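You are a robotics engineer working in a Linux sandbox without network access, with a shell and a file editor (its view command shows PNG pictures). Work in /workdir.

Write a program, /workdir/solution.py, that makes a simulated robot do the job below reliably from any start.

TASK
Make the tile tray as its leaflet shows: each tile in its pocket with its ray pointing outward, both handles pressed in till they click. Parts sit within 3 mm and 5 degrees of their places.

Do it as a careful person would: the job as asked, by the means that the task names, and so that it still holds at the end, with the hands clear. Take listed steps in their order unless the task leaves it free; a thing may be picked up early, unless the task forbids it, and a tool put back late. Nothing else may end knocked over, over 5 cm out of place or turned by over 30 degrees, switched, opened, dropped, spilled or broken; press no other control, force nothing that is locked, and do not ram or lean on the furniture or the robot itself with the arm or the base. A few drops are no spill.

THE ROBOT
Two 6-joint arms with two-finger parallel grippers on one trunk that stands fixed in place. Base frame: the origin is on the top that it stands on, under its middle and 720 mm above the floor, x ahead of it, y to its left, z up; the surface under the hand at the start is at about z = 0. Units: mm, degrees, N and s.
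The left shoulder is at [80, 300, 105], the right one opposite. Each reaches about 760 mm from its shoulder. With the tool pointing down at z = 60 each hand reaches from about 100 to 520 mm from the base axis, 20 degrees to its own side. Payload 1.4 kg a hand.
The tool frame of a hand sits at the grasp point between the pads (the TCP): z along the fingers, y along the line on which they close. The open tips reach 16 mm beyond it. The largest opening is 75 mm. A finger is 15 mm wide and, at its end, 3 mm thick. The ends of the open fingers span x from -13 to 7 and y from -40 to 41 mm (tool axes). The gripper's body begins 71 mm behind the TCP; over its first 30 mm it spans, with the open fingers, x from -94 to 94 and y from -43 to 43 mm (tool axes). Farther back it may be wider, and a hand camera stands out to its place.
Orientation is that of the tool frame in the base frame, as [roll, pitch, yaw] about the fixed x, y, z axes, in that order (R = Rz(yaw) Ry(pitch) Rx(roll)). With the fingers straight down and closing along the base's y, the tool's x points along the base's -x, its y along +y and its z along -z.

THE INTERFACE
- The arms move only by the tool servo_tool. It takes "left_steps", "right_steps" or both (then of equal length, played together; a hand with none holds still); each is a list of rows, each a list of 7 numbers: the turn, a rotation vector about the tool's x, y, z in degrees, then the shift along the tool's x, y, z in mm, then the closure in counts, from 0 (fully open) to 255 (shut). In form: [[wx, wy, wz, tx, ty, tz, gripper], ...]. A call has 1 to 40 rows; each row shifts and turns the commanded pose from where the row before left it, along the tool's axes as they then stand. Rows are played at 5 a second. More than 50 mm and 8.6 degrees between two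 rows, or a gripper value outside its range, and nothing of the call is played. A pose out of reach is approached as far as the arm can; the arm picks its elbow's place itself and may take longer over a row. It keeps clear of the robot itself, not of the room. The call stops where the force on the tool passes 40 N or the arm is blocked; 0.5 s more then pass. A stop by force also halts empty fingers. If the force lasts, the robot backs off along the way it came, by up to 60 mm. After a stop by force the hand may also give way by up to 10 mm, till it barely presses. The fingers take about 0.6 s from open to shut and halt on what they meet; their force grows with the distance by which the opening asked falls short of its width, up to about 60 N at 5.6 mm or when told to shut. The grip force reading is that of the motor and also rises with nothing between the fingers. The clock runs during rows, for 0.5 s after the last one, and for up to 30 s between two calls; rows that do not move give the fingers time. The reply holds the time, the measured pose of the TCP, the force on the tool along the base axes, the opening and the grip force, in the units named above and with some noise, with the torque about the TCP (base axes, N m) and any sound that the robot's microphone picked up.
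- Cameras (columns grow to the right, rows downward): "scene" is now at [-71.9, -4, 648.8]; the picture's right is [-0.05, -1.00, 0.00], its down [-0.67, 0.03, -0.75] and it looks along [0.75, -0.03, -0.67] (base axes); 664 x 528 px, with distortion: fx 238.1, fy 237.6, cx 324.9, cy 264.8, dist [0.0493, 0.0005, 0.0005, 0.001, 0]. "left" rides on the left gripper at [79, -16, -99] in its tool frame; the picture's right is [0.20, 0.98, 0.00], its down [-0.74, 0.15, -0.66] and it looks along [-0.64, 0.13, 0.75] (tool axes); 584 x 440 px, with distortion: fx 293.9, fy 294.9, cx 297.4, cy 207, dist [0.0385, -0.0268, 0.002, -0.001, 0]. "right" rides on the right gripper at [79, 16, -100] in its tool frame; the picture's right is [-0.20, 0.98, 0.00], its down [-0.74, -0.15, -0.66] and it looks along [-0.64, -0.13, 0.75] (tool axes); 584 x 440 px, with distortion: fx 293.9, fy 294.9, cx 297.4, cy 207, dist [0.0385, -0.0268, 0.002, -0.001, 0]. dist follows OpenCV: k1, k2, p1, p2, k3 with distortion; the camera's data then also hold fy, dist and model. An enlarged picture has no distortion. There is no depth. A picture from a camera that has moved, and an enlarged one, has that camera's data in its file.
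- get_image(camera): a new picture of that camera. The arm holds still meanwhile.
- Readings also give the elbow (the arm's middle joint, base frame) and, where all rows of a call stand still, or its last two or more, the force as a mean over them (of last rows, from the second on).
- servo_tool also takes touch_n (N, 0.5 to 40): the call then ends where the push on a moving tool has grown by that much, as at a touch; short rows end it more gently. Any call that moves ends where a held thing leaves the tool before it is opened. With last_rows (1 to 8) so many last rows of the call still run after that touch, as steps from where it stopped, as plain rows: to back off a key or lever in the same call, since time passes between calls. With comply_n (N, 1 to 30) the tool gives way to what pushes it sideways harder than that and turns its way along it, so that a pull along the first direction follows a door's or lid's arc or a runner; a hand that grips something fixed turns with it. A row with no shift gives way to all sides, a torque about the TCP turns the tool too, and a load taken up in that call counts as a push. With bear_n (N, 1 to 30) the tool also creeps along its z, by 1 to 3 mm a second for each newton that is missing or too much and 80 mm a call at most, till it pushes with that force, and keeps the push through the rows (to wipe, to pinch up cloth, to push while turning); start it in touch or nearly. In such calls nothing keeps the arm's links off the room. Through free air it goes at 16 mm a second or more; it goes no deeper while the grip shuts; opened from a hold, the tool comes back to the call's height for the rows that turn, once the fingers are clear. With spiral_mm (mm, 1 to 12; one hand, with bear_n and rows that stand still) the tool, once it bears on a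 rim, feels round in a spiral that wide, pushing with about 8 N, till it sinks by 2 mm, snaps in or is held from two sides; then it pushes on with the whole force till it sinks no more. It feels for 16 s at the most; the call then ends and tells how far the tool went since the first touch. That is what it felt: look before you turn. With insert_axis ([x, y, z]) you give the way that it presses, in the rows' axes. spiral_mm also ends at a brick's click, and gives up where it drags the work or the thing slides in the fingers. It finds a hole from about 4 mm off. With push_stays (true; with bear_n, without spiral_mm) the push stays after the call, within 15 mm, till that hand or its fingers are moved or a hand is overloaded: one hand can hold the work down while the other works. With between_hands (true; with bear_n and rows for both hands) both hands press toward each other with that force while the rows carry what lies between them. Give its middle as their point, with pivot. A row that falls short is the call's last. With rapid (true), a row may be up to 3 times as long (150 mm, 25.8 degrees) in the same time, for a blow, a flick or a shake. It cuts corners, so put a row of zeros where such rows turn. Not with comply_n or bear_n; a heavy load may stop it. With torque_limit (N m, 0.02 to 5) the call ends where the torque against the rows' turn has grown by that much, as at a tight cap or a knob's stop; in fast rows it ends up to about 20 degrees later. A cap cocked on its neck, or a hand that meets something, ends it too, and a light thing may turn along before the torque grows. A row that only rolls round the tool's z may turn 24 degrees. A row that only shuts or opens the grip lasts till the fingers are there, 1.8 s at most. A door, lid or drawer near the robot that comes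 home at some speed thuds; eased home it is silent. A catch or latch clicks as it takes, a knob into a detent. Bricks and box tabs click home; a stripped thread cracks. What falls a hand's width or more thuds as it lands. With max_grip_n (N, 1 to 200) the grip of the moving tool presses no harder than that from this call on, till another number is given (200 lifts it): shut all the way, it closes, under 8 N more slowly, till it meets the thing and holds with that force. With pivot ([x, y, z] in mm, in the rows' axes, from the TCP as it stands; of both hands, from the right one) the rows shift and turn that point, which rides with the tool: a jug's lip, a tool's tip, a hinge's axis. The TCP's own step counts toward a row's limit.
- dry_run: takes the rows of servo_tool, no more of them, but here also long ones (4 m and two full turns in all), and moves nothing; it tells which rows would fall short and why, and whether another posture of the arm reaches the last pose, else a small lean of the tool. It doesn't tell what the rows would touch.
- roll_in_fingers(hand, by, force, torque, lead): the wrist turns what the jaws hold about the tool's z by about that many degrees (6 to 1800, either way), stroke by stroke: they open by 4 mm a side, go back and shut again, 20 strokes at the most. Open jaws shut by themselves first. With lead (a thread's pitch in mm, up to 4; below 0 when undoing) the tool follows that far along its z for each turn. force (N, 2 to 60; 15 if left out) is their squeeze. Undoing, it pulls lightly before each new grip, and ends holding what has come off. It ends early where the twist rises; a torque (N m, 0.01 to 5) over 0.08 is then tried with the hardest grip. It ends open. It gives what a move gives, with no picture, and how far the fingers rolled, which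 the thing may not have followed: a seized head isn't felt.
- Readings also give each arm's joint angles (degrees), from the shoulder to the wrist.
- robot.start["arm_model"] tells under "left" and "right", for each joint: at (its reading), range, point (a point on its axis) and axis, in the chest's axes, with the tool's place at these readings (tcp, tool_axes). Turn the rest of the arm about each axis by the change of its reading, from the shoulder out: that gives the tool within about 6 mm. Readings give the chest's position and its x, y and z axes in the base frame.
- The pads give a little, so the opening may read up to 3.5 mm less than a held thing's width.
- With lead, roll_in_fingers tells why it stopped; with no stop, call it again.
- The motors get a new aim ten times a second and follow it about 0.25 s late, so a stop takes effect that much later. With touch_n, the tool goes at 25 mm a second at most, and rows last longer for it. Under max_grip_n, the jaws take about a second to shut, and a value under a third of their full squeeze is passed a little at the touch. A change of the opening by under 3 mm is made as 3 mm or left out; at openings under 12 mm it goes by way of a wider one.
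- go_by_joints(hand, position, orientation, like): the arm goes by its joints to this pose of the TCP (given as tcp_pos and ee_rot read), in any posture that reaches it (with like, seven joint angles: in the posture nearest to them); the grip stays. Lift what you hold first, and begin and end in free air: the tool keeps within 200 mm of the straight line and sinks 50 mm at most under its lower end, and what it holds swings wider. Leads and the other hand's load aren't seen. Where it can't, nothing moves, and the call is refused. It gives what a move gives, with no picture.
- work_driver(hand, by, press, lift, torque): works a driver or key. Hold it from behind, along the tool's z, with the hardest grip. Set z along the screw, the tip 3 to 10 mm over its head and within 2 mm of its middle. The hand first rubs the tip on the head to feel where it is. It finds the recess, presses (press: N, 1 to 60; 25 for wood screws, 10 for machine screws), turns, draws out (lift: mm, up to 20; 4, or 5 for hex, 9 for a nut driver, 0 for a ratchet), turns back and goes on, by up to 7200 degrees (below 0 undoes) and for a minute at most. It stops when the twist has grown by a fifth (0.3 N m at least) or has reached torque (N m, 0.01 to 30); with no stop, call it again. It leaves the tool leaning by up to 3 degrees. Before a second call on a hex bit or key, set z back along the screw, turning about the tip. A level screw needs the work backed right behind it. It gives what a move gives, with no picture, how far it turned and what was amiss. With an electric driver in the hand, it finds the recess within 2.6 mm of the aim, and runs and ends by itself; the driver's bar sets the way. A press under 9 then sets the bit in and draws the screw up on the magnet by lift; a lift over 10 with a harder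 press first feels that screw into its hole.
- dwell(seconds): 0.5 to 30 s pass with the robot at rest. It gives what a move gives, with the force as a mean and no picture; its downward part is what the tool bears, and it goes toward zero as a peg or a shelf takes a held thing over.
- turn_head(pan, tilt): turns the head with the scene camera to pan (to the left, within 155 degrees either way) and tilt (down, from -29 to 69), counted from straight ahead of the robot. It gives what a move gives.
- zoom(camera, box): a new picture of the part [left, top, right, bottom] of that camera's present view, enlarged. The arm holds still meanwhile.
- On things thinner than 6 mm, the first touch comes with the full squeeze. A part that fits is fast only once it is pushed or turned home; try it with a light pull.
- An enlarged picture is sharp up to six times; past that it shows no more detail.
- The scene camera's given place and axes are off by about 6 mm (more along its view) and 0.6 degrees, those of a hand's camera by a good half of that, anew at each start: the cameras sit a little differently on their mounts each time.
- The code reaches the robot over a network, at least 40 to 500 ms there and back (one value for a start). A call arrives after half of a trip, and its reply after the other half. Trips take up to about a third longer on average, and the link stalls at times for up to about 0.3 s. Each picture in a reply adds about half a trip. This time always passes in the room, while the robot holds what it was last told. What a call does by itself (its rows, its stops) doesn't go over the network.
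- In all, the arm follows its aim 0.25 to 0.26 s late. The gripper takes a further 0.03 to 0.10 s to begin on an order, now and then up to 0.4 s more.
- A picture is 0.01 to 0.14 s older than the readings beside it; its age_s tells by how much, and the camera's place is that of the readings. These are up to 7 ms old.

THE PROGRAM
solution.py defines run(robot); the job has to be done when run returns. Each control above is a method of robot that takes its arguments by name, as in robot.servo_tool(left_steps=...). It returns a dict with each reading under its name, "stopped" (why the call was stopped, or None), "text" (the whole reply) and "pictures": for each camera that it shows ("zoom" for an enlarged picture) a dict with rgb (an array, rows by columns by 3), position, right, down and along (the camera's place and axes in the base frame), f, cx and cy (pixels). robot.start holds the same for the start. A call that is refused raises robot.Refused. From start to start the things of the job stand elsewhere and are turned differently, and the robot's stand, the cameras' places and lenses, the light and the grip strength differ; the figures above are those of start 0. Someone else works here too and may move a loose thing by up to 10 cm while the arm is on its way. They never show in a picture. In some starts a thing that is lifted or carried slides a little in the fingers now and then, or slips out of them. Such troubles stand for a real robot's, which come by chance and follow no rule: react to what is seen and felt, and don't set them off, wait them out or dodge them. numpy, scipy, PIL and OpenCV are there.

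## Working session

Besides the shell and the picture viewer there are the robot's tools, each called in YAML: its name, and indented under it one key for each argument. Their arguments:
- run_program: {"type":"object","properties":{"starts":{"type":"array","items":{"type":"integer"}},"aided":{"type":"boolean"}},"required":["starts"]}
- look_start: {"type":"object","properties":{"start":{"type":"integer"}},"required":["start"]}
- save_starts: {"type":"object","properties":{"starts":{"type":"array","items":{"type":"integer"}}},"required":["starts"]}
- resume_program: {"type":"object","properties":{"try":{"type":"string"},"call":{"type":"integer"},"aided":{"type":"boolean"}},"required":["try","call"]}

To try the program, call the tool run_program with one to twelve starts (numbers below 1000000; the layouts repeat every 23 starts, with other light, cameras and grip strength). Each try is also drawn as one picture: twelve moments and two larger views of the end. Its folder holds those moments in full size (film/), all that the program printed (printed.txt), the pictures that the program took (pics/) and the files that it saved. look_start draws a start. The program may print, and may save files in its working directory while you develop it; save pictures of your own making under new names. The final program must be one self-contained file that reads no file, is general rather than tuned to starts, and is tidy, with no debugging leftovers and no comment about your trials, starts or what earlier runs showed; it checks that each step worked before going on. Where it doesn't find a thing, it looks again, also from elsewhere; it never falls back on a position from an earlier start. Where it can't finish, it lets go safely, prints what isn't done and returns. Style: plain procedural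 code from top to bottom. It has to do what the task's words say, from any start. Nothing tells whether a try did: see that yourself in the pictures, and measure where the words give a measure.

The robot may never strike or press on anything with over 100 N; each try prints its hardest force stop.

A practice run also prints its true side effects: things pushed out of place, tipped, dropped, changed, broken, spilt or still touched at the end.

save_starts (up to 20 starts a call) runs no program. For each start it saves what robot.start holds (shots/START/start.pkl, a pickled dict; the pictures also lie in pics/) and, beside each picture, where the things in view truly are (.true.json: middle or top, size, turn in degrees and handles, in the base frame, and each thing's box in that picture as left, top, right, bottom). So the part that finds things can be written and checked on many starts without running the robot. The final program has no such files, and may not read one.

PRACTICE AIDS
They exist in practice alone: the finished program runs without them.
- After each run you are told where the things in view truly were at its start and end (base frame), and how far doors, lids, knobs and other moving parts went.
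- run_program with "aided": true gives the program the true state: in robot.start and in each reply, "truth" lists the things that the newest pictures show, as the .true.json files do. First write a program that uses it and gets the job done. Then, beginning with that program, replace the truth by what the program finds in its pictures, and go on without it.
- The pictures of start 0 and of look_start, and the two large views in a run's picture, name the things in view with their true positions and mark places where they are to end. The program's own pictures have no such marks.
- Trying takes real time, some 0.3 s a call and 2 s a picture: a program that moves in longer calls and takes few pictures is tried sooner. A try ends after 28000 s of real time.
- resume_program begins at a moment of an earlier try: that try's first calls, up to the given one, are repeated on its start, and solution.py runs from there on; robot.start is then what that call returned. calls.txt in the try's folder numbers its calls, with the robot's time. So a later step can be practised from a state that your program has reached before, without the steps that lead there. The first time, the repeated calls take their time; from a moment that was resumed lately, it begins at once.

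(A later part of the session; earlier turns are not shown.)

```bash
cd /workdir; for d in runs/023_start*; do echo "== $d: $(wc -l < $d/calls.txt) calls"; grep -i -o -E "left the tool[^.]*|thud[^.]*|stopped[^.]*" $d/calls.txt | sort | uniq -c | head; done; head -20 runs/023_start16/calls.txt; tail -20 runs/023_start16/calls.txt
```

```text
== runs/023_start12: 587 calls
== runs/023_start13: 592 calls
== runs/023_start14: 654 calls
== runs/023_start15: 556 calls
== runs/023_start16: 768 calls
== runs/023_start17: 587 calls
== runs/023_start18: 555 calls
== runs/023_start19: 537 calls
== runs/023_start20: 733 calls
== runs/023_start21: 678 calls
== runs/023_start22: 604 calls
1 6.7 s servo_tool
2 11.9 s servo_tool
3 13.1 s turn_head
4 13.2 s zoom
5 14.7 s turn_head
6 14.7 s zoom
7 16.6 s turn_head
8 16.7 s zoom
9 32.5 s servo_tool
10 34.5 s servo_tool
11 34.6 s zoom
12 34.7 s zoom
13 37.9 s servo_tool
14 38.0 s zoom
15 38.1 s zoom
16 43.1 s servo_tool
17 43.2 s zoom
18 43.3 s zoom
19 47.0 s servo_tool
20 47.0 s zoom
749 1195.8 s servo_tool
750 1195.8 s zoom
751 1199.3 s servo_tool
752 1201.9 s servo_tool
753 1202.0 s zoom
754 1204.3 s servo_tool
755 1204.3 s zoom
756 1207.0 s servo_tool
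757 1207.1 s zoom
758 1209.2 s servo_tool
759 1209.2 s zoom
760 1211.9 s servo_tool
761 1212.0 s zoom
762 1214.1 s servo_tool
763 1214.1 s zoom
764 1216.8 s servo_tool
765 1221.8 s servo_tool
766 1224.2 s servo_tool
767 1228.0 s servo_tool
768 1229.6 s turn_head
```

View /workdir/runs/023_start16/film.png

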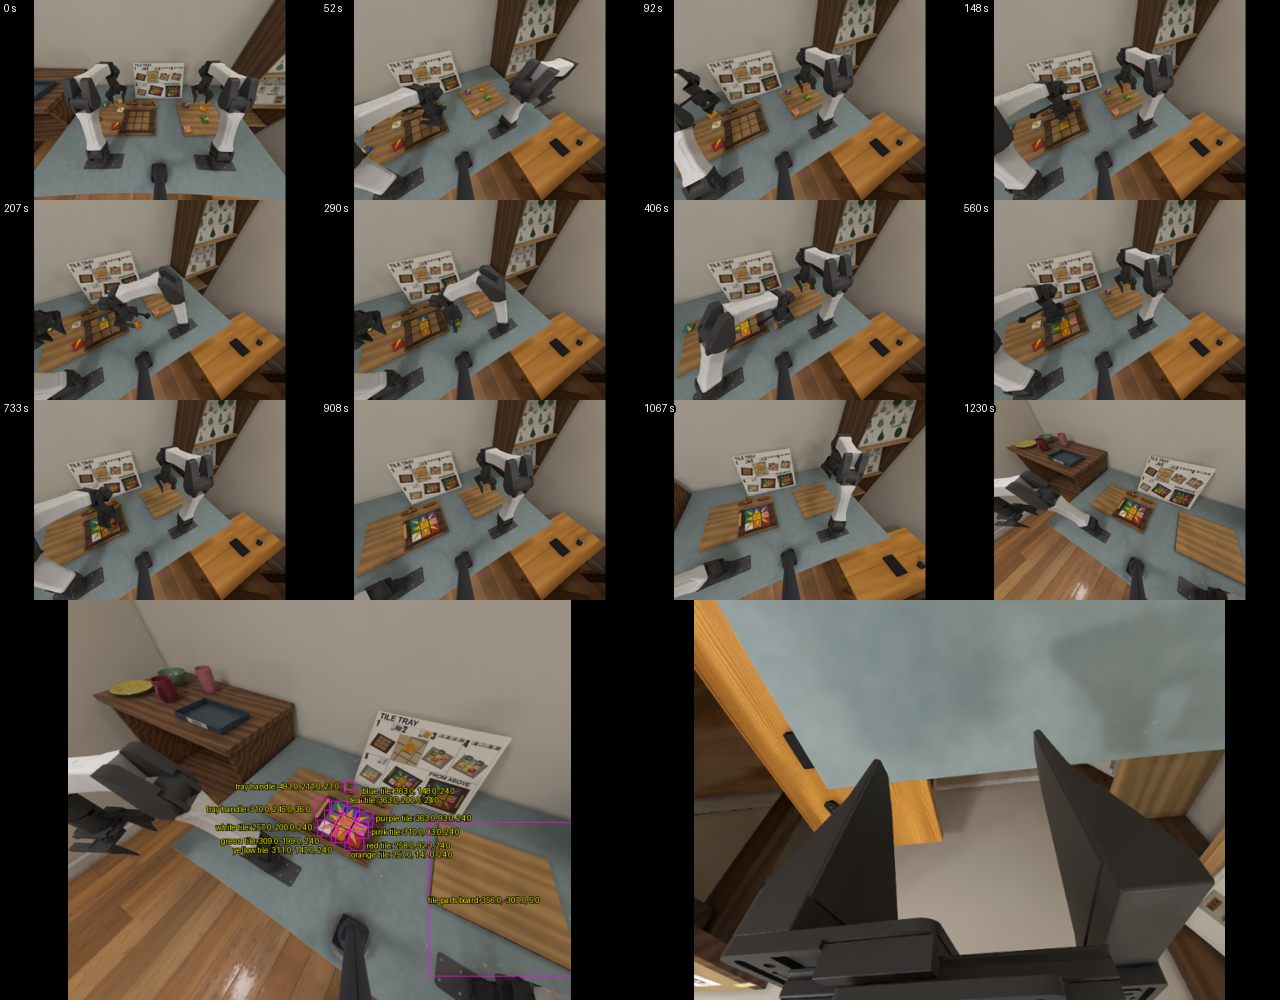

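```bash
cd /workdir; wc -l dev/p*.py; cat dev/build.sh
```

```text
   56 dev/p1_geo.py
  136 dev/p2_see.py
  387 dev/p3_parts.py
  220 dev/p4_arm.py
  102 dev/p5_survey.py
  207 dev/p6_move.py
  158 dev/p7_find.py
  150 dev/p8_grasp.py
  383 dev/p9_work.py
 1799 total
#!/bin/bash
# build.sh [extra files...]  -> solution.py
cd /workdir/dev
cat p1_geo.py p2_see.py p3_parts.py p4_arm.py p5_survey.py p6_move.py $(ls p7_*.py p8_*.py p9_*.py 2>/dev/null) "$@" > /workdir/solution.py
python3 -m py_compile /workdir/solution.py && wc -l /workdir/solution.py
```

```bash
cd /workdir/dev; cat p8_grasp.py p9_work.py
```

```text
# -------------------- Planning grasps

def tip_grasps(frame, depth, alongs, tilts, cost=0.0):
    """Grasps, as (cost, tool pose), from above a frame: closing along its y, tilted about that line and set off along
    its x, with the fingertips reaching so deep below it."""
    grasps = []
    for along in alongs:
        for tilt in tilts:
            T = shift(along) @ turn(y=180 - tilt) @ shift(-1.5, 0, -16)
            grasps.append((cost + (tilt / 12) ** 2 + abs(along - alongs[0]) / 8,
                           frame @ shift(z=-depth - apply(T, finger_rings(0))[..., 2].min()) @ T))
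    return sorted(grasps, key=lambda grasp: grasp[0])


def tile_grasps(alongs, tilts):
    return [grasp for k in range(4) for grasp in tip_grasps(turn(z=90 * k), 6.5, alongs, tilts)]


STEEP, ANY_TILT = (0, 10, -10, 20, -20), (0, 10, -10, 20, -20, 30, -30, 40, 50)
TO_POCKET = tile_grasps((0, 8, -8), STEEP)
TILE_ASIDE = tile_grasps((0, 8, -8, 15, -15), ANY_TILT)
TO_HAND_OVER = tip_grasps(turn(x=90), 3.5, (15,), (0, 10, -10))
TO_HOLES = tip_grasps(np.eye(4), 5.5, (-8, 0, -18), STEEP)
HANDLE_ASIDE = [grasp for side in (0, 180) for grasp in
                tip_grasps(turn(x=90) @ turn(z=side), 3.5, (0, -12, 12), ANY_TILT)
                + [g for x in (-POST_X, POST_X) for g in
                   tip_grasps(shift(x, 0, -19) @ turn(x=90) @ turn(z=90 + side), 3, (-2,), ANY_TILT, 4)]]
HANDLE_OVER = tip_grasps(turn(x=180), 3.5, (0,), ANY_TILT, 1) + tip_grasps(np.eye(4), 4, (0, -15, 15), ANY_TILT, 1)
HAND_OVER = shift(340, -30, 100) @ turn(-48, -20, 0)
TAKE_OVER = tip_grasps(np.eye(4), 5.5, (-20,), (0,))[0][1]
# Offsets (x, y, yaw) by which a handle's pins feel for their holes, one attempt after the other.
SEEK = ((0, 0, 0), (0, 0, 0), (0, 0.9, 0), (0, -0.9, 0), (0.9, 0, 0), (-0.9, 0, 0), (0, 0, 1), (0, 0, -1))
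tried = []


def homes(name):
    """The poses in the tray's frame at which a part may end; a handle goes to the free side."""
    if name in POCKETS:
        return [pocket(name)]
    sides = [shift(0, y, 27) for y in (98, -98)]
    taken = [parts[handle][:3, 3] for handle in placed & set(HANDLES) - {name}]
    return [side for side in sides if all(norm((room['tray'] @ side)[:3, 3] - point) > 60 for point in taken)]


def near_home(name):
    """Whether a part is mapped within a few mm and degrees of a place where it may end."""
    return any(abs(gap_to(room['tray'] @ home @ same, parts[name])).max() < 8
               for home in homes(name) for same in symmetries(name))


def above(T, height):
    """A tool pose raised by so much, square to the line on which the fingers close."""
    up = np.array([0, 0, 1.0]) - T[2, 1] * T[:3, 1]
    return shift(*up / norm(up) * height) @ T


def reach_cost(hand, T):
    """How near a pose is to the end of the arm's range, and to poses already tried in vain for this part."""
    least = min(margin(hand, T), margin(hand, above(T, 30)) + 3)
    failed = sum((abs(gap_to(was, T)) < (25, 25, 25, 35, 35, 35)).all() for was in tried)
    return max(16 - least, 0) ** 2 / 50 + 5 * failed if least > 4 else np.inf


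def take_cost(name, T):
    """How tight it is for the open hand at a pose, and the best opening."""
    openings = (70, 60, 54) if name in POCKETS else (40, 28, 20)
    boxes = obstacles([name])
    wide = apply(above(T, 30), hand_points(WIDEST))
    clear = [clearance(np.vstack([apply(T, hand_points(opening)), wide]), boxes, 2.5) for opening in openings]
    return min((max(6 - room_left, 0) ** 2 / 3 + 1.5 * k ** 2 if room_left > -4 else np.inf, opening)
               for k, (room_left, opening) in enumerate(zip(clear, openings)))


def leave_cost(hand, name, T):
    """What it costs to bring a hand with a part to a pose; a finger between two tiles counts extra."""
    cost = reach_cost(hand, T)
    if cost < np.inf:
        points, boxes = hand_points(50 if name in POCKETS else 20), obstacles([name])
        if clearance(apply(T, points[points[:, 2] < 0]), boxes) < 5:
            return np.inf
        cost += 2 * (clearance(apply(T, [(1.5, y, 13) for y in (-31, 31)]), loose_boxes([name]) or boxes[:1]) < 1)
    return cost


def cheapest(hand, name, pose, grasps, goals, limit):
    """The best plan under a cost limit for one hand to take a part from a pose to one of the goals (cost, pose)."""
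    best = None
    for start in (pose @ same for same in symmetries(name)):
        for cost, grasp in grasps:
            T = start @ grasp
            if cost >= limit or T[2, 2] > -0.5 or abs(T[2, 1]) > 0.72:
                continue
            cost += reach_cost(hand, T)
            tight, opening = take_cost(name, T) if cost < limit else (np.inf, 0)
            for extra, goal in goals:
                if cost + tight + extra < limit:
                    total = cost + tight + extra + leave_cost(hand, name, goal @ grasp)
                    if total < limit:
                        best, limit = dict(cost=total, hand=hand, start=start, grasp=grasp, opening=opening, goal=goal), total
    return best


def direct_plan(name, pose, limit):
    """The best plan under a cost limit that gets a part from a pose to the tray without setting it down."""
    goals = [(0, room['tray'] @ home) for home in homes(name)]
    plan = cheapest('left', name, pose, TO_POCKET if name in POCKETS else TO_HOLES, goals, limit)
    if plan or name in POCKETS:
        return plan and dict(plan, purpose='fit')
    plan = cheapest('right', name, pose, TO_HAND_OVER, [(0, HAND_OVER)], limit)
    return plan and dict(plan, purpose='hand over')


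def free_spot(name):
    """A free place on the table that both hands reach."""
    radius, boxes = 52 if name in POCKETS else 72, obstacles([name])[1:]
    grid = [np.array([x, y, 0.0]) for x in range(220, 400, 15) for y in range(-135, 136, 15)]
    return min(grid, key=lambda spot: 5 * max(radius - clearance(spot[None] + (0, 0, 5), boxes), 0)
               + max(norm(spot - shoulder(hand)) for hand in SIDES))


def aside_goals(name, spot):
    """Poses, with their costs, in which to leave a part at a spot so that it can go to the tray from there."""
    lying = shift(z=10) if name in POCKETS else shift(0, 12, 6) @ turn(x=-90)
    goals = []
    for yaw in range(0, 360, 20):
        pose = shift(*spot) @ turn(z=yaw) @ lying
        onward = direct_plan(name, pose, 4)
        goals.append((onward['cost'] if onward else 12, pose))
    return sorted(goals, key=lambda goal: goal[0])


def tipping(goals):
    """Leaning poses from which a handle that is let go falls over into lying ones."""
    return [(cost, shift(z=up) @ goal @ turn(x=roll)) for cost, goal in goals for up, roll in ((9, -40), (27.5, 65))]


def make_plan(name):
    """How to move a part on: straight to the tray if that goes well, else by way of a free spot.
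    None if no hand gets at it."""
    best = direct_plan(name, parts[name], 40)
    if best is None or best['cost'] > 7:
        goals = aside_goals(name, free_spot(name))
        ways = [(TILE_ASIDE, goals)] if name in POCKETS else [(HANDLE_ASIDE, goals), (HANDLE_OVER, tipping(goals))]
        for hand in SIDES:
            for grasps, goals in ways:
                plan = cheapest(hand, name, parts[name], grasps, goals, best['cost'] - 6 if best else 60)
                best = dict(plan, purpose='set aside', cost=plan['cost'] + 6) if plan else best
    return best


# -------------------- The work

def holding(hand):
    """Whether the fingers stand as wide as the part that they should hold."""
    low, high = (42, 50) if arms[hand]['holds'][0] in POCKETS else (4, 14.5)
    return low < finger_gap(hand) < high


def grip(hand, name, pose, grasp):
    """Shut the fingers on a part at a pose; the pads square it up to the grasp. Returns whether they hold it."""
    off = gap_to(inv(grasp), inv(tool(hand)) @ pose)
    arms[hand]['holds'] = name, nudge(inv(grasp), off * (1, 0, 1, 0, 1, 0))
    set_grip(hand, 0)
    return holding(hand)


def let_go(hand, opening):
    """Open the fingers and draw them away upwards."""
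    name, in_hand = arms[hand]['holds']
    parts[name], arms[hand]['holds'] = tool(hand) @ in_hand, None
    set_grip(hand, opening)
    glide(hand, above(tool(hand), 12), pace=4, learn=0)
    glide(hand, above(tool(hand), 30))


def move_in(hand, T):
    """Take the open fingers the last way to a grasp. Returns whether nothing held them back."""
    for _ in range(3):
        if not glide(hand, T, pace=4):
            return False
        short = apply(inv(tool(hand)), T[:3, 3])[2]
        if short < 1.3:
            break
    return short < 4


def take(name, plan):
    """Grip a part as planned, after a last look at it. Returns whether the hand holds it."""
    hand, planned = plan['hand'], plan['start'] @ plan['grasp']
    if planned[1, 3] * SIDES[hand] < -120:
        park(other(hand))
    use(hand)
    parts[name], arms[hand]['opening'] = plan['start'], WIDEST
    if not (travel(hand, above(planned, 45)) and glide(hand, above(planned, 30))):
        return False
    seen = examine(hand, name)
    if seen is None:
        return False
    T, tight = seen @ plan['grasp'], take_cost(name, parts[name] @ plan['grasp'])[0]
    if (abs(gap_to(planned, T)) > 14).any() or margin(hand, T) < 1 or tight > plan['cost'] + 6:
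        return False
    plan['goal'] = shift(z=seen[2, 3] - parts[name][2, 3]) @ plan['goal']
    arms[hand]['opening'] = plan['opening']
    settle(hand, above(T, 12), 1.5 if tight < 1 else 0.7)
    if not move_in(hand, T):
        glide(hand, above(T, 45))
        return False
    if not grip(hand, name, seen, plan['grasp']):
        let_go(hand, plan['opening'])
        return False
    del parts[name]
    return True


def lift(hand):
    """Raise what a hand has gripped. Returns whether it still holds it."""
    T = pose_at(hand, arms[hand]['goal'])
    return glide(hand, above(T, 20), above(T, 45)) and holding(hand)


def set_aside(hand, goal):
    """Put the held part down at a pose, or beside it if that place is no longer free."""
    name, in_hand = arms[hand]['holds']
    if not travel(hand, above(goal @ inv(in_hand), 45)):
        return
    spot = free_spot(name)
    glance(hand, spot)
    T = shift(*free_spot(name) - spot) @ goal @ inv(in_hand)
    if holding(hand) and travel(hand, above(T, 14)) and glide(hand, shift(z=-1) @ T, pace=4, learn=0):
        let_go(hand, 62 if name in POCKETS else 28)
        parts[name] = grounded(name, parts[name])


def unload(hand):
    """Leave a hand empty. What it holds is put down at a free spot, else right below it; what has slipped out
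    is put on the map below it."""
    for _ in range(3):
        if arms[hand]['holds'] and holding(hand):
            name, in_hand = arms[hand]['holds']
            use(hand)
            goals = aside_goals(name, free_spot(name))
            goals += tipping(goals) if name in HANDLES else []
            set_aside(hand, min(goals, key=lambda goal: goal[0] + leave_cost(hand, name, goal[1] @ inv(in_hand)))[1])
    if arms[hand]['holds']:
        name, in_hand = arms[hand]['holds']
        below = fallen(name, tool(hand) @ in_hand)
        if holding(hand):
            glide(hand, below @ inv(in_hand), pace=4, learn=0)
            let_go(hand, WIDEST)
        parts[name], arms[hand]['holds'] = below, None


def see_tray(hand, point, radius):
    """A view around a point and the tray's pose in it, which is None if it does not show."""
    view, tiles = look(hand, point, radius), placed & set(POCKETS)
    boxes = loose_boxes(grow=2.5) + held_boxes('left', 2.5) + hand_boxes(other(hand), tool(other(hand)))
    seen, share = fit_tray(view, room['tray'], tiles, boxes)
    if share < 0.6:
        guess, _ = find_tray(view, room['tray'], boxes)
        moved = [(guess @ inv(room['tray']) @ box, half) for box, half in boxes]
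        seen, share = max((seen, share), fit_tray(view, guess, tiles, moved), key=lambda found: found[1])
    return view, seen if share > 0.5 else None


def line_up(home, measure, height):
    """Bring the part in the left hand exactly above its home, by so much. Returns the tool's pose for the home, or None."""
    for tolerance in (0, 0.6, 0.6, 0.7, 0.8, 1.0, 1.2, 1.5, 2.0):
        if not holding('left'):
            return None
        tray = measure()
        if tray is None:
            glide('left', shift(z=5) @ tool('left'))
            continue
        T = tray @ home @ inv(arms['left']['holds'][1])
        off = gap_to(shift(z=height) @ tray @ home, tool('left') @ arms['left']['holds'][1])
        if norm(off[:2]) < tolerance and norm(off[3:]) < 1.4 * tolerance and abs(off[2]) < 2:
            return T
        if margin('left', T) < 1 or not settle('left', shift(z=height) @ T, max(tolerance - 0.15, 0.55)):
            return None


def carry_over(home, height):
    return travel('left', shift(z=height) @ room['tray'] @ home @ inv(arms['left']['holds'][1]))


def tile_in_hand(view, name, guess):
    """The pose of a held tile in the tool's frame, from a view in that frame, or None."""
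    kind, guess, spread = kind_of(name), guess @ ray_turn(name), (4, 1, 4, 0.7, 6, 1)
    quality, pose = fit_tile(view, kind, [guess], spread)
    if quality < 1.7:
        slid = [slide(view, tile_images(view, kind), TILES[kind], nudge(guess, np.array([0, 0, 0, 0, pitch, 0])), 12)
                for pitch in (0, -10, 10, -20, 20)]
        quality, pose = fit_tile(view, kind, [guess, *slid], spread)
    return pose @ inv(ray_turn(name)) if quality else None


def measure_tile():
    """Find out how the tile sits in the left hand. Returns the tray's pose as that hand sees it, or None."""
    name, in_hand = arms['left']['holds']
    view = look('left', apply(tool('left'), in_hand[:3, 3]), 45)
    in_hand = tile_in_hand(dict(view, pose=inv(tool('left')) @ view['pose']), name, in_hand)
    if in_hand is not None:
        arms['left']['holds'] = name, in_hand
        return see_tray('left', room['tray'][:3, 3], 150)[1]


def tile_in_place(name):
    """Whether the left hand, from where it is, sees a tile lying flat in its pocket and not propped on a wall."""
    home, kind = room['tray'] @ pocket(name), kind_of(name)
    _, tray = see_tray('left', home[:3, 3], 110)
    if tray is None:
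        return False
    view, boxes = look('left', home[:3, 3], 50), loose_boxes([name]) + [tray_box(room['tray'])]
    view['pose'] = room['tray'] @ inv(tray) @ view['pose']
    propped = [home @ turn(z=side) @ shift(3, 0, 2.5) @ turn(y=-6) @ turn(z=-side) for side in (0, 90, 180, 270)]
    guesses = [guess @ ray_turn(name) for guess in (home, *propped)]
    quality, pose = fit_tile(view, kind, guesses, (2, 2, 0.5, 0.3, 0.3, 1.5), boxes)
    if quality and (quality < 1.7 or tilt_of(pose) > 3):
        quality, pose = fit_tile(view, kind, [pose], (3, 3, 3, 5, 5, 5), boxes, (1.5, 1, 0.7, 0.5))
    if not quality:
        return False
    off = gap_to(home @ ray_turn(name), pose)
    return norm(off[:2]) < 3.2 and off[2] + 0.4 * norm(off[3:5]) < 4.2 and abs(off[5]) < 3


def lay_tile(name):
    """Lay the tile that the left hand holds into its pocket, a little off the square outer walls.
    Returns whether it is in."""
    home = shift(*np.multiply(POCKETS[name], -0.8)) @ pocket(name)
    T = line_up(home, measure_tile, 8) if carry_over(home, 24) else None
    if T is None or not glide('left', shift(z=1) @ T, pace=4, learn=0):
        return False
    let_go('left', 50.5)
    return tile_in_place(name)


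def best_handle(views, guess, reach, spread, boxes):
    """The pose and quality of a held handle in views, starting from a guess and from where each view would shift it."""
    guesses = [guess] + [slide(view, handle_images(view), HANDLE, guess, reach, boxes) for view in views]
    fits = [fit_handle(views, guess, (5, 4, 3, 2), spread, boxes)[0] for guess in guesses]
    return max((fit_handle(views, pose, (2, 1.5, 1, 0.7, 0.5), spread, boxes) for pose in fits), key=lambda found: found[1])


def squared(in_hand):
    """A handle's pose in the tool's frame, set midway between the pads and flat against them."""
    axis = in_hand[:3, abs(in_hand[1, :3]).argmax()]
    return nudge(in_hand, np.r_[0, -in_hand[1, 3], 0, np.degrees(np.cross(axis * np.sign(axis[1]), (0, 1, 0)))])


def refit_handle(hand, views):
    """Find out from views how the handle sits in a hand. Returns whether they show it."""
    name, in_hand = arms[hand]['holds']
    views = [dict(view, pose=inv(tool(hand)) @ view['pose']) for view in views]
    seen, quality = best_handle(views, squared(in_hand), 12, (5, 0.5, 5, 0.4, 6, 0.4), hand_boxes(hand, np.eye(4)))
    if quality > 1.1:
        arms[hand]['holds'] = name, seen
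    return quality > 1.1


def offer_handle():
    """Hold out the handle in the right hand. Returns its pose as the left hand sees it from two sides, or None."""
    if not (travel('right', HAND_OVER @ inv(arms['right']['holds'][1])) and holding('right')):
        return None
    refit_handle('right', [look('right', posts_middle(HAND_OVER), 65)])
    in_hand = arms['right']['holds'][1]
    pose, views, arms['left']['opening'] = tool('right') @ in_hand, [], WIDEST
    stand_by('left')
    for aside in (-45, 65):
        if not travel('left', pose @ shift(y=aside) @ TAKE_OVER @ shift(z=-95)):
            return None
        views.append(look('left', posts_middle(pose), 80))
    for reach in (21, 3):
        pose, quality = best_handle(views, pose, reach, (10, 10, 10, 3, 3, 3), hand_boxes('right', pose @ inv(in_hand)))
    return pose if quality > 1.1 and holding('right') else None


def hand_over(name):
    """Pass a handle from the right hand to the left one. Returns whether the left one holds it."""
    pose = offer_handle()
    if pose is None:
        return False
    T = pose @ TAKE_OVER
    away, arms['left']['opening'] = -T[:3, 2], 34
    taken = (glide('left', shift(*away * 60) @ T, pace=20) and settle('left', shift(*away * 18) @ T, 1.5, away * 14)
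             and move_in('left', T) and grip('left', name, pose, TAKE_OVER))
    giver = 'right' if taken else 'left'
    arms[giver]['holds'] = None
    set_grip(giver, 30)
    glide(giver, tool(giver) @ shift(z=-20), tool(giver) @ shift(z=-55), pace=8)
    return taken and holding('left')


def watch(point):
    """Turn the right hand's camera on a point from the side, from as high as it reaches. Returns whether it got there."""
    arms['right']['opening'] = WIDEST
    points, boxes = swept_points('right'), in_the_way('right')
    for _, far, slope in sorted((far / 12 - slope, far, slope) for far in range(380, 640, 20) for slope in range(14, 33, 3)):
        T = shift(*point) @ turn(z=82) @ turn(y=slope) @ shift(-far) @ turn(y=124) @ turn(x=-7) @ shift(-79, -16, 100)
        if margin('right', T) > 8 and clearance(apply(T, points), boxes) > 22:
            return travel('right', T)
    return False


def measure_handle():
    """Find out how the handle sits in the left hand, with the right one watching from the side. Returns the tray's pose
    as the left hand sees it, or None."""
    pose = tool('left') @ arms['left']['holds'][1]
    close = look('left', posts_middle(pose), 60)
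    _, tray = see_tray('left', room['tray'][:3, 3], 150)
    side, side_tray = see_tray('right', apply(pose, (0, 0, -30)), 85)
    if tray is not None and side_tray is not None:
        if refit_handle('left', [close, dict(side, pose=tray @ inv(side_tray) @ side['pose'])]):
            return tray


def press_handle(name):
    """Put the handle that the left hand holds into its holes and press it home. Returns whether it is in."""
    in_hand = arms['left']['holds'][1]
    home = min((home @ same for home in homes(name) for same in symmetries(name)),
               key=lambda home: leave_cost('left', name, room['tray'] @ home @ inv(in_hand)) - home[1, 3] / 200)
    stand_by('right')
    if not (carry_over(home, 26) and watch((room['tray'] @ home)[:3, 3])):
        return False
    for x, y, yaw in SEEK:
        T = line_up(shift(x, y) @ home @ turn(z=yaw), measure_handle, 11)
        if T is None:
            return False
        link['heard'] = ''
        if glide('left', shift(z=1) @ T, pace=4, learn=0) and tool('left')[2, 3] < T[2, 3] + 5 and press(T):
            let_go('left', 34)
            return True
        if not glide('left', shift(z=18) @ T, pace=5, learn=0):
            return False
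    return False


def press(T):
    """Push the left hand ever harder down on a pose, then ease off. Returns whether it clicked."""
    for depth in range(4, 64, 4):
        if clicked() or link['reply']['left_wrist_force'][2] > 35 or not glide('left', shift(z=-depth) @ T, pace=4, learn=0):
            break
    glide('left', tool('left'), pace=6, learn=0)
    return clicked()


def clicked():
    return 'snap' in link['heard'] or 'click' in link['heard']


def carry_out(name, plan):
    """Move a part on as planned. Returns whether it is then in its place.

    A handle that already stands in its holes is only pressed: if it has clicked before, lifting it would lift the tray."""
    standing = name in HANDLES and near_home(name) and plan['purpose'] == 'fit'
    if not take(name, plan):
        tried.append(plan['start'] @ plan['grasp'])
        return False
    if standing:
        link['heard'] = ''
        press(tool('left'))
        let_go('left', 34)
        return clicked() or near_home(name)
    if not lift(plan['hand']):
        return False
    if plan['purpose'] == 'set aside':
        set_aside(plan['hand'], plan['goal'])
        return False
    if plan['purpose'] == 'hand over':
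        return hand_over(name) and press_handle(name)
    tried.append(plan['goal'] @ plan['grasp'])
    return lay_tile(name) if name in POCKETS else press_handle(name)


def fit_part(name):
    """Get one part into its place, starting over where something goes amiss. Returns whether it is there."""
    tried.clear()
    for roll in (0, 0, 40, -40, 20, -20, 70, -70, 0, 40):
        if name not in parts or not inspect(name, roll):
            if not search(name):
                return False
        elif name in POCKETS and near_home(name) and tile_in_place(name):
            return True
        else:
            plan = make_plan(name)
            if plan and carry_out(name, plan):
                return True
            if arms['left']['holds'] and holding('left'):
                follow_tray()
            for hand in SIDES:
                unload(hand)
    return False


def fit_parts(names):
    """Fit parts whose order is free; one that fails gets a second turn after the others. Returns whether all are in."""
    for name in [*names, *names]:
        if name not in placed and fit_part(name):
            placed.add(name)
            if name in POCKETS:
                parts[name] = room['tray'] @ pocket(name)
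    return placed.issuperset(names)


def tiles_still_in():
    """Look at each pocket again and refit the tiles that are not in theirs. Returns whether they all are."""
    for name in sorted(POCKETS, key=POCKETS.get):
        if not any(look_from_above(parts[name][:3, 3], 70, roll) and tile_in_place(name) for roll in (0, 45, -45)):
            placed.remove(name)
    return fit_parts(POCKETS)


def run(robot):
    connect(robot)
    try:
        map_table()
        for hand in SIDES:
            calibrate(hand)
        middle, edge, corner = ([name for name in POCKETS if kind_of(name) == kind] for kind in range(3))
        if fit_parts(middle) and fit_parts(edge) and fit_parts(corner) and tiles_still_in() and fit_parts(HANDLES):
            tiles_still_in()
    except Exception as trouble:
        print('Stopped:', trouble)
        for hand in SIDES:
            restate(hand)
    for hand in SIDES:
        unload(hand)
    for hand in SIDES:
        park(hand)
    robot.turn_head(pan=30, tilt=50)
    missing = [name for name in (*POCKETS, *HANDLES) if name not in placed]
    print('Not in place: ' + ', '.join(missing) if missing else 'The tray is finished.')
```

```bash
cd /workdir/dev; cat p5_survey.py p7_find.py
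```

```text
# -------------------- The map of the table

room = {}
parts = {}
placed = set()
HANDLES = ('first handle', 'second handle')
HEAD_TURNS = ((12, 54), (42, 47), (-28, 52))


def part_boxes(name, pose):
    if name in POCKETS:
        return [(pose @ shift(z=-5), (24, 24, 5))]
    return [(pose, BAR)] + [(pose @ shift(x, 0, -21), (5, 5, 15)) for x in (-POST_X, POST_X)]


def loose_boxes(skip=(), grow=0.0):
    return [(at, np.add(half, (grow, grow, 0))) for name, pose in parts.items() if name not in skip
            for at, half in part_boxes(name, pose)]


def work_board():
    return room['tray'] @ shift(45, 98, -19), (155, 225, 5)


def tray_box(pose):
    return pose @ shift(z=-7), (91, 114, 7)


def obstacles(skip=()):
    """Boxes, as (pose, half size), for all that a hand could meet."""
    tray = room['tray']
    boxes = [(shift(z=-50), (2000, 2000, 50)), work_board(), tray_box(tray),
             (tray @ shift(z=-9), (100, 123, 5)), (room['leaflet'] @ turn(y=20) @ shift(10, 0, 140), (10, 215, 145))]
    boxes += [(tray @ shift(160, y, -8.5), (11.5, 47.5, 5.5)) for y in (83, -57)]
    boxes += [(shift(650, edge + side * 100), (400, 100, 1000)) for edge, side in zip(room['table edges'], (-1, 1))]
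    if 'parts board' in room:
        boxes.append((room['parts board'] @ shift(z=-5), (150, 150, 5)))
    return boxes + loose_boxes(skip)


def table_edges(views):
    """How far the table reaches to the right and to the left. Furniture stands beyond."""
    plans = [plan_view(view, view['rgb'], (380, -900), (680, 1000), 0, 5) for view in views]
    hues = np.concatenate([rgb / (norm(rgb, axis=2, keepdims=True) + 1) for rgb, _ in plans], 1)
    seen = np.hstack([seen for _, seen in plans])
    cloth = np.median(hues[seen & (hues[..., 0] < np.percentile(hues[seen, 0], 40))], 0)
    rows = np.nonzero((seen & (norm(hues - cloth, axis=2) < 0.04)).sum(1) > np.maximum(0.3 * seen.sum(1), 8))[0]
    return -900 + 5 * rows.min(), -900 + 5 * rows.max()


def spot_tray(views):
    """The tray's rough pose in the head's views, and the view that shows it best."""
    frame = [(0, 0, 103, 126, -1), (0, 0, 91, 114, 1), (0, 0, 78, 78, -0.5)]
    guess, _ = find_shape(views, 'is dark', TRAY_TOP, frame, range(-40, 41, 2))
    return guess, min(views, key=lambda view: norm(project(view, guess[:3, 3]) - view['c']))


def map_room(views):
    """Find the tray, the table, the parts board and the leaflet. The level tray also corrects the head camera's pose.
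    Returns whether the views show the tray."""
    guess, view = spot_tray(views)
    seen, share = find_tray(view, guess)
    if share < 0.5:
        return False
    room['tray'] = shift(*guess[:2, 3], TRAY_TOP) @ turn(z=rotvec(seen)[2])
    room['head fix'] = inv(view['pose']) @ room['tray'] @ inv(seen) @ view['pose']
    for view in views:
        view['pose'] = view['pose'] @ room['head fix']
    room['table edges'] = table_edges(views)
    board, score = find_shape(views, 'is wood', 10, [(0, 0, 170, 170, -1), (0, 0, 150, 150, 1), (0, 0, 130, 130, 0.2)],
                              range(-44, 46, 2), work_board())
    if score > 0.3:
        room['parts board'] = board
    room['leaflet'], _ = find_shape(views, 'is white', 0, [(0, 0, 24, 240, -1), (12, 0, 12, 210, 1)], range(-30, 31, 2))
    return True


def worth_a_look(view, point):
    """Whether a point on the table is seen steeply enough, in front of the leaflet's picture and within the arms' range."""
    x, y, _ = apply(inv(room['leaflet']), point)
    sight, (right, left) = view['pose'][:3, 3] - point, room['table edges']
    return sight[2] > 0.52 * norm(sight) and (x < 0 or abs(y) > 290) and 100 < point[0] < 680 and right < point[1] < left


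def find_parts(views, known=()):
    """The tiles, by name, and the handles that views show apart from the known boxes, each as (quality, pose)."""
    tiles, handles = {}, []
    for view in views:
        boxes = list(known)
        yellow = (features(view, 'is yellow') > 0.5) & (cover(view, map(corners, boxes)) + view['hidden'] == 0)
        for point in spots(view, yellow, 120, 2600):
            if worth_a_look(view, point) and not blocked(view, point[None] - (0, 0, 25), boxes)[0]:
                found = [find_tile(view, kind, point, 18, (6, 6, 5, 8, 8, 10)) for kind in range(3)]
                if any(found):
                    quality, name, pose = max(filter(None, found), key=lambda tile: tile[0])
                    boxes.append((pose @ shift(z=-5), (25, 25, 6)))
                    tiles[name] = max(tiles.get(name, (0, None)), (quality, pose), key=lambda tile: tile[0])
        guesses = [pose for pose in handle_guesses(view, np.zeros(2), 1000, boxes) if worth_a_look(view, pose[:3, 3])]
        handles += find_handles([view], guesses[:30], boxes)
    return tiles, distinct(handles)


# -------------------- Finding the parts

def symmetries(name):
    """The turns that leave a part looking the same."""
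    return [turn(z=angle) for angle in range(0, 360, 180 if name in HANDLES else 360 if kind_of(name) else 90)]


def turned_like(name, pose, like):
    return min((pose @ same for same in symmetries(name)), key=lambda pose: norm(gap_to(pose, like)[3:]))


def grounded(name, pose):
    """A part's pose set down on what lies under it, which takes out small errors in height."""
    points, boxes = apply(pose, part_points(name)), obstacles([name])
    touch = next((dz for dz in np.arange(8, -9, -0.5) if clearance(points + (0, 0, dz), boxes) < 0.2), 8)
    return pose if touch == 8 or over_tray(pose[:3, 3]) else shift(z=touch) @ pose


def fallen(name, pose):
    """A part's pose lowered from the air onto what lies under it."""
    points, boxes = apply(pose, part_points(name)), obstacles([name])
    return shift(z=-next(dz for dz in range(1000) if clearance(points - (0, 0, dz), boxes) < 1)) @ pose


def enter_parts(views, known=(), least=0.0):
    """Put the loose parts that views show on the map, if they match that well. Returns their names."""
    tiles, handles = find_parts(views, known)
    taken = placed | {arm['holds'][0] for arm in arms.values() if arm['holds']}
    found = {name: pose for name, (quality, pose) in tiles.items() if quality > least and name not in taken}
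    for quality, pose in handles:
        free = [name for name in HANDLES if name not in found and name not in taken]
        apart = {name: norm(posts_middle(pose) - posts_middle(parts[name])) for name in HANDLES if name in parts}
        if free and quality > least and all(apart[name] > 30 for name in placed & set(HANDLES)):
            found[min(free, key=lambda name: apart.get(name, 30))] = pose
    for name, pose in found.items():
        parts[name] = grounded(name, pose)
    return list(found)


def map_table():
    """Map the room and the parts with the head camera, from other angles if the tray does not show."""
    for aside in (0, 12, -12, 24):
        views = head_views(aside)
        if map_room(views):
            enter_parts(views)
            return
    raise RuntimeError('the tray was not found')


def follow_tray():
    """Move the tray on the map, with all that is in it, if the head sees it elsewhere."""
    guess, view = spot_tray(head_views(0))
    if (abs(gap_to(room['tray'], guess)) > (9, 9, 9, 4, 4, 4)).any():
        seen, _ = fit_tray(view, guess, placed & set(POCKETS), ())
        move = shift(*seen[:2, 3], TRAY_TOP) @ turn(z=yaw_of(seen)) @ inv(room['tray'])
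        parts.update({name: move @ parts[name] for name in placed})
        room['tray'] = move @ room['tray']


def glance(hand, point, radius=130):
    """Bring the map up to date around a point. Returns the names of the parts seen there."""
    known = held_boxes(hand, 3) + loose_boxes(set(parts) - placed, 2)
    return enter_parts([look(hand, point, radius)], known, 1.4)


def look_from_above(point, distance, roll=0):
    """Point the nearer hand, wide open, at a place. Returns which hand it is, or None if it cannot get there."""
    hand = 'left' if point[1] > -30 else 'right'
    use(hand)
    arms[hand]['opening'] = WIDEST
    pose = vantage(hand, point, roll, distance)
    return hand if pose is not None and travel(hand, pose) else None


def look_on_tray(name, roll):
    """Look for a part that has fallen on the tray, where it does not stand out from the tiles."""
    level = room['tray'] @ shift(z=11)
    hand = look_from_above(level[:3, 3], 110, roll)
    if not hand:
        return
    view = look(hand, level[:3, 3], 160)
    view['hidden'] |= cover(view, map(corners, loose_boxes(POCKETS, 4)))
    if name in POCKETS:
        points = apply(level, [(x, y, 0) for x in range(-90, 91, 30) for y in range(-120, 121, 30)])
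        tiles = [find_tile(view, kind_of(name), point, 16, (8, 8, 8, 8, 8, 10)) for point in points]
        found = [(tile[0], tile[2]) for tile in tiles if tile and tile[1] == name]
    else:
        bar, _ = find_shape([view], 'is wood', level[2, 3], [(0, 0, 58, 16, -1), (0, 0, 48, 6, 2.5)], range(0, 180, 6))
        found = find_handles([view], [bar @ turn(x=angle) for angle in HANDLE_ROLLS], loose_boxes())
    quality, pose = max(found, key=lambda part: part[0], default=(0, None))
    if quality > 1.3:
        parts[name] = pose


def search(name):
    """Look for a part around where it was, then with the head, on the tray and all over the table.
    Returns whether it is found."""
    near = parts.pop(name)[:3, 3] if name in parts else room['tray'][:3, 3]
    right, left = room['table edges']
    points = sorted((np.array([x, y, 10.0]) for y in np.linspace(right + 130, left - 130, 7) for x in (240, 440)),
                    key=lambda point: norm(point - near))
    for roll in (0, 50):
        for k, point in enumerate([near, *points]):
            hand = look_from_above(point, 140, roll)
            if hand:
                glance(hand, point, 400)
            if k == 0 and name not in parts:
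                enter_parts(head_views(roll / 5))
            if k == 0 and name not in parts:
                look_on_tray(name, roll)
            if name in parts:
                return True
    return False


def see_tile(view, name, guess):
    """The pose of a tile that a view shows near a guess, or None. One that seems about level is taken as level."""
    kind, boxes = kind_of(name), loose_boxes([name]) + [tray_box(room['tray'])]
    found = find_tile(view, kind, guess[:3, 3], 20, (10, 10, 10, 10, 10, 10), boxes, [guess @ ray_turn(name)])
    if not found or found[1] != name:
        return None
    pose = found[2]
    if tilt_of(pose) < 5 and not over_tray(pose[:3, 3]):
        level = shift(*pose[:3, 3]) @ turn(z=yaw_of(pose)) @ ray_turn(name)
        quality, level = fit_tile(view, kind, [level], (3, 3, 3, 0.3, 0.3, 3), boxes, (1.5, 1, 0.7, 0.5))
        pose = level @ inv(ray_turn(name)) if quality else pose
    return turned_like(name, pose, guess)


def see_handle(view, name, guess):
    """The pose of a handle that a view shows near a guess, or None."""
    boxes = loose_boxes([name])
    slid = slide(view, handle_images(view), HANDLE, guess, 12, boxes)
    guesses = [guess, slid, *handle_guesses(view, guess[:3, 3], 25, boxes)[:6]]
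    for _, pose in find_handles([view], guesses, boxes):
        if norm(posts_middle(pose) - posts_middle(guess)) < 35:
            return turned_like(name, pose, guess)


def examine(hand, name):
    """Put a part on the map from a close view. Returns its pose as seen, or None."""
    if name in POCKETS:
        seen = see_tile(look(hand, parts[name][:3, 3], 55), name, parts[name])
    else:
        seen = see_handle(look(hand, apply(parts[name], (0, 0, -12)), 70), name, parts[name])
    if seen is not None:
        parts[name] = grounded(name, seen)
    return seen


def inspect(name, roll):
    """Look closely at a part and its neighbours. Returns whether it is still there."""
    hand = look_from_above(parts[name][:3, 3], 60, roll)
    if hand:
        glance(hand, parts[name][:3, 3])
    return bool(hand) and examine(hand, name) is not None
```

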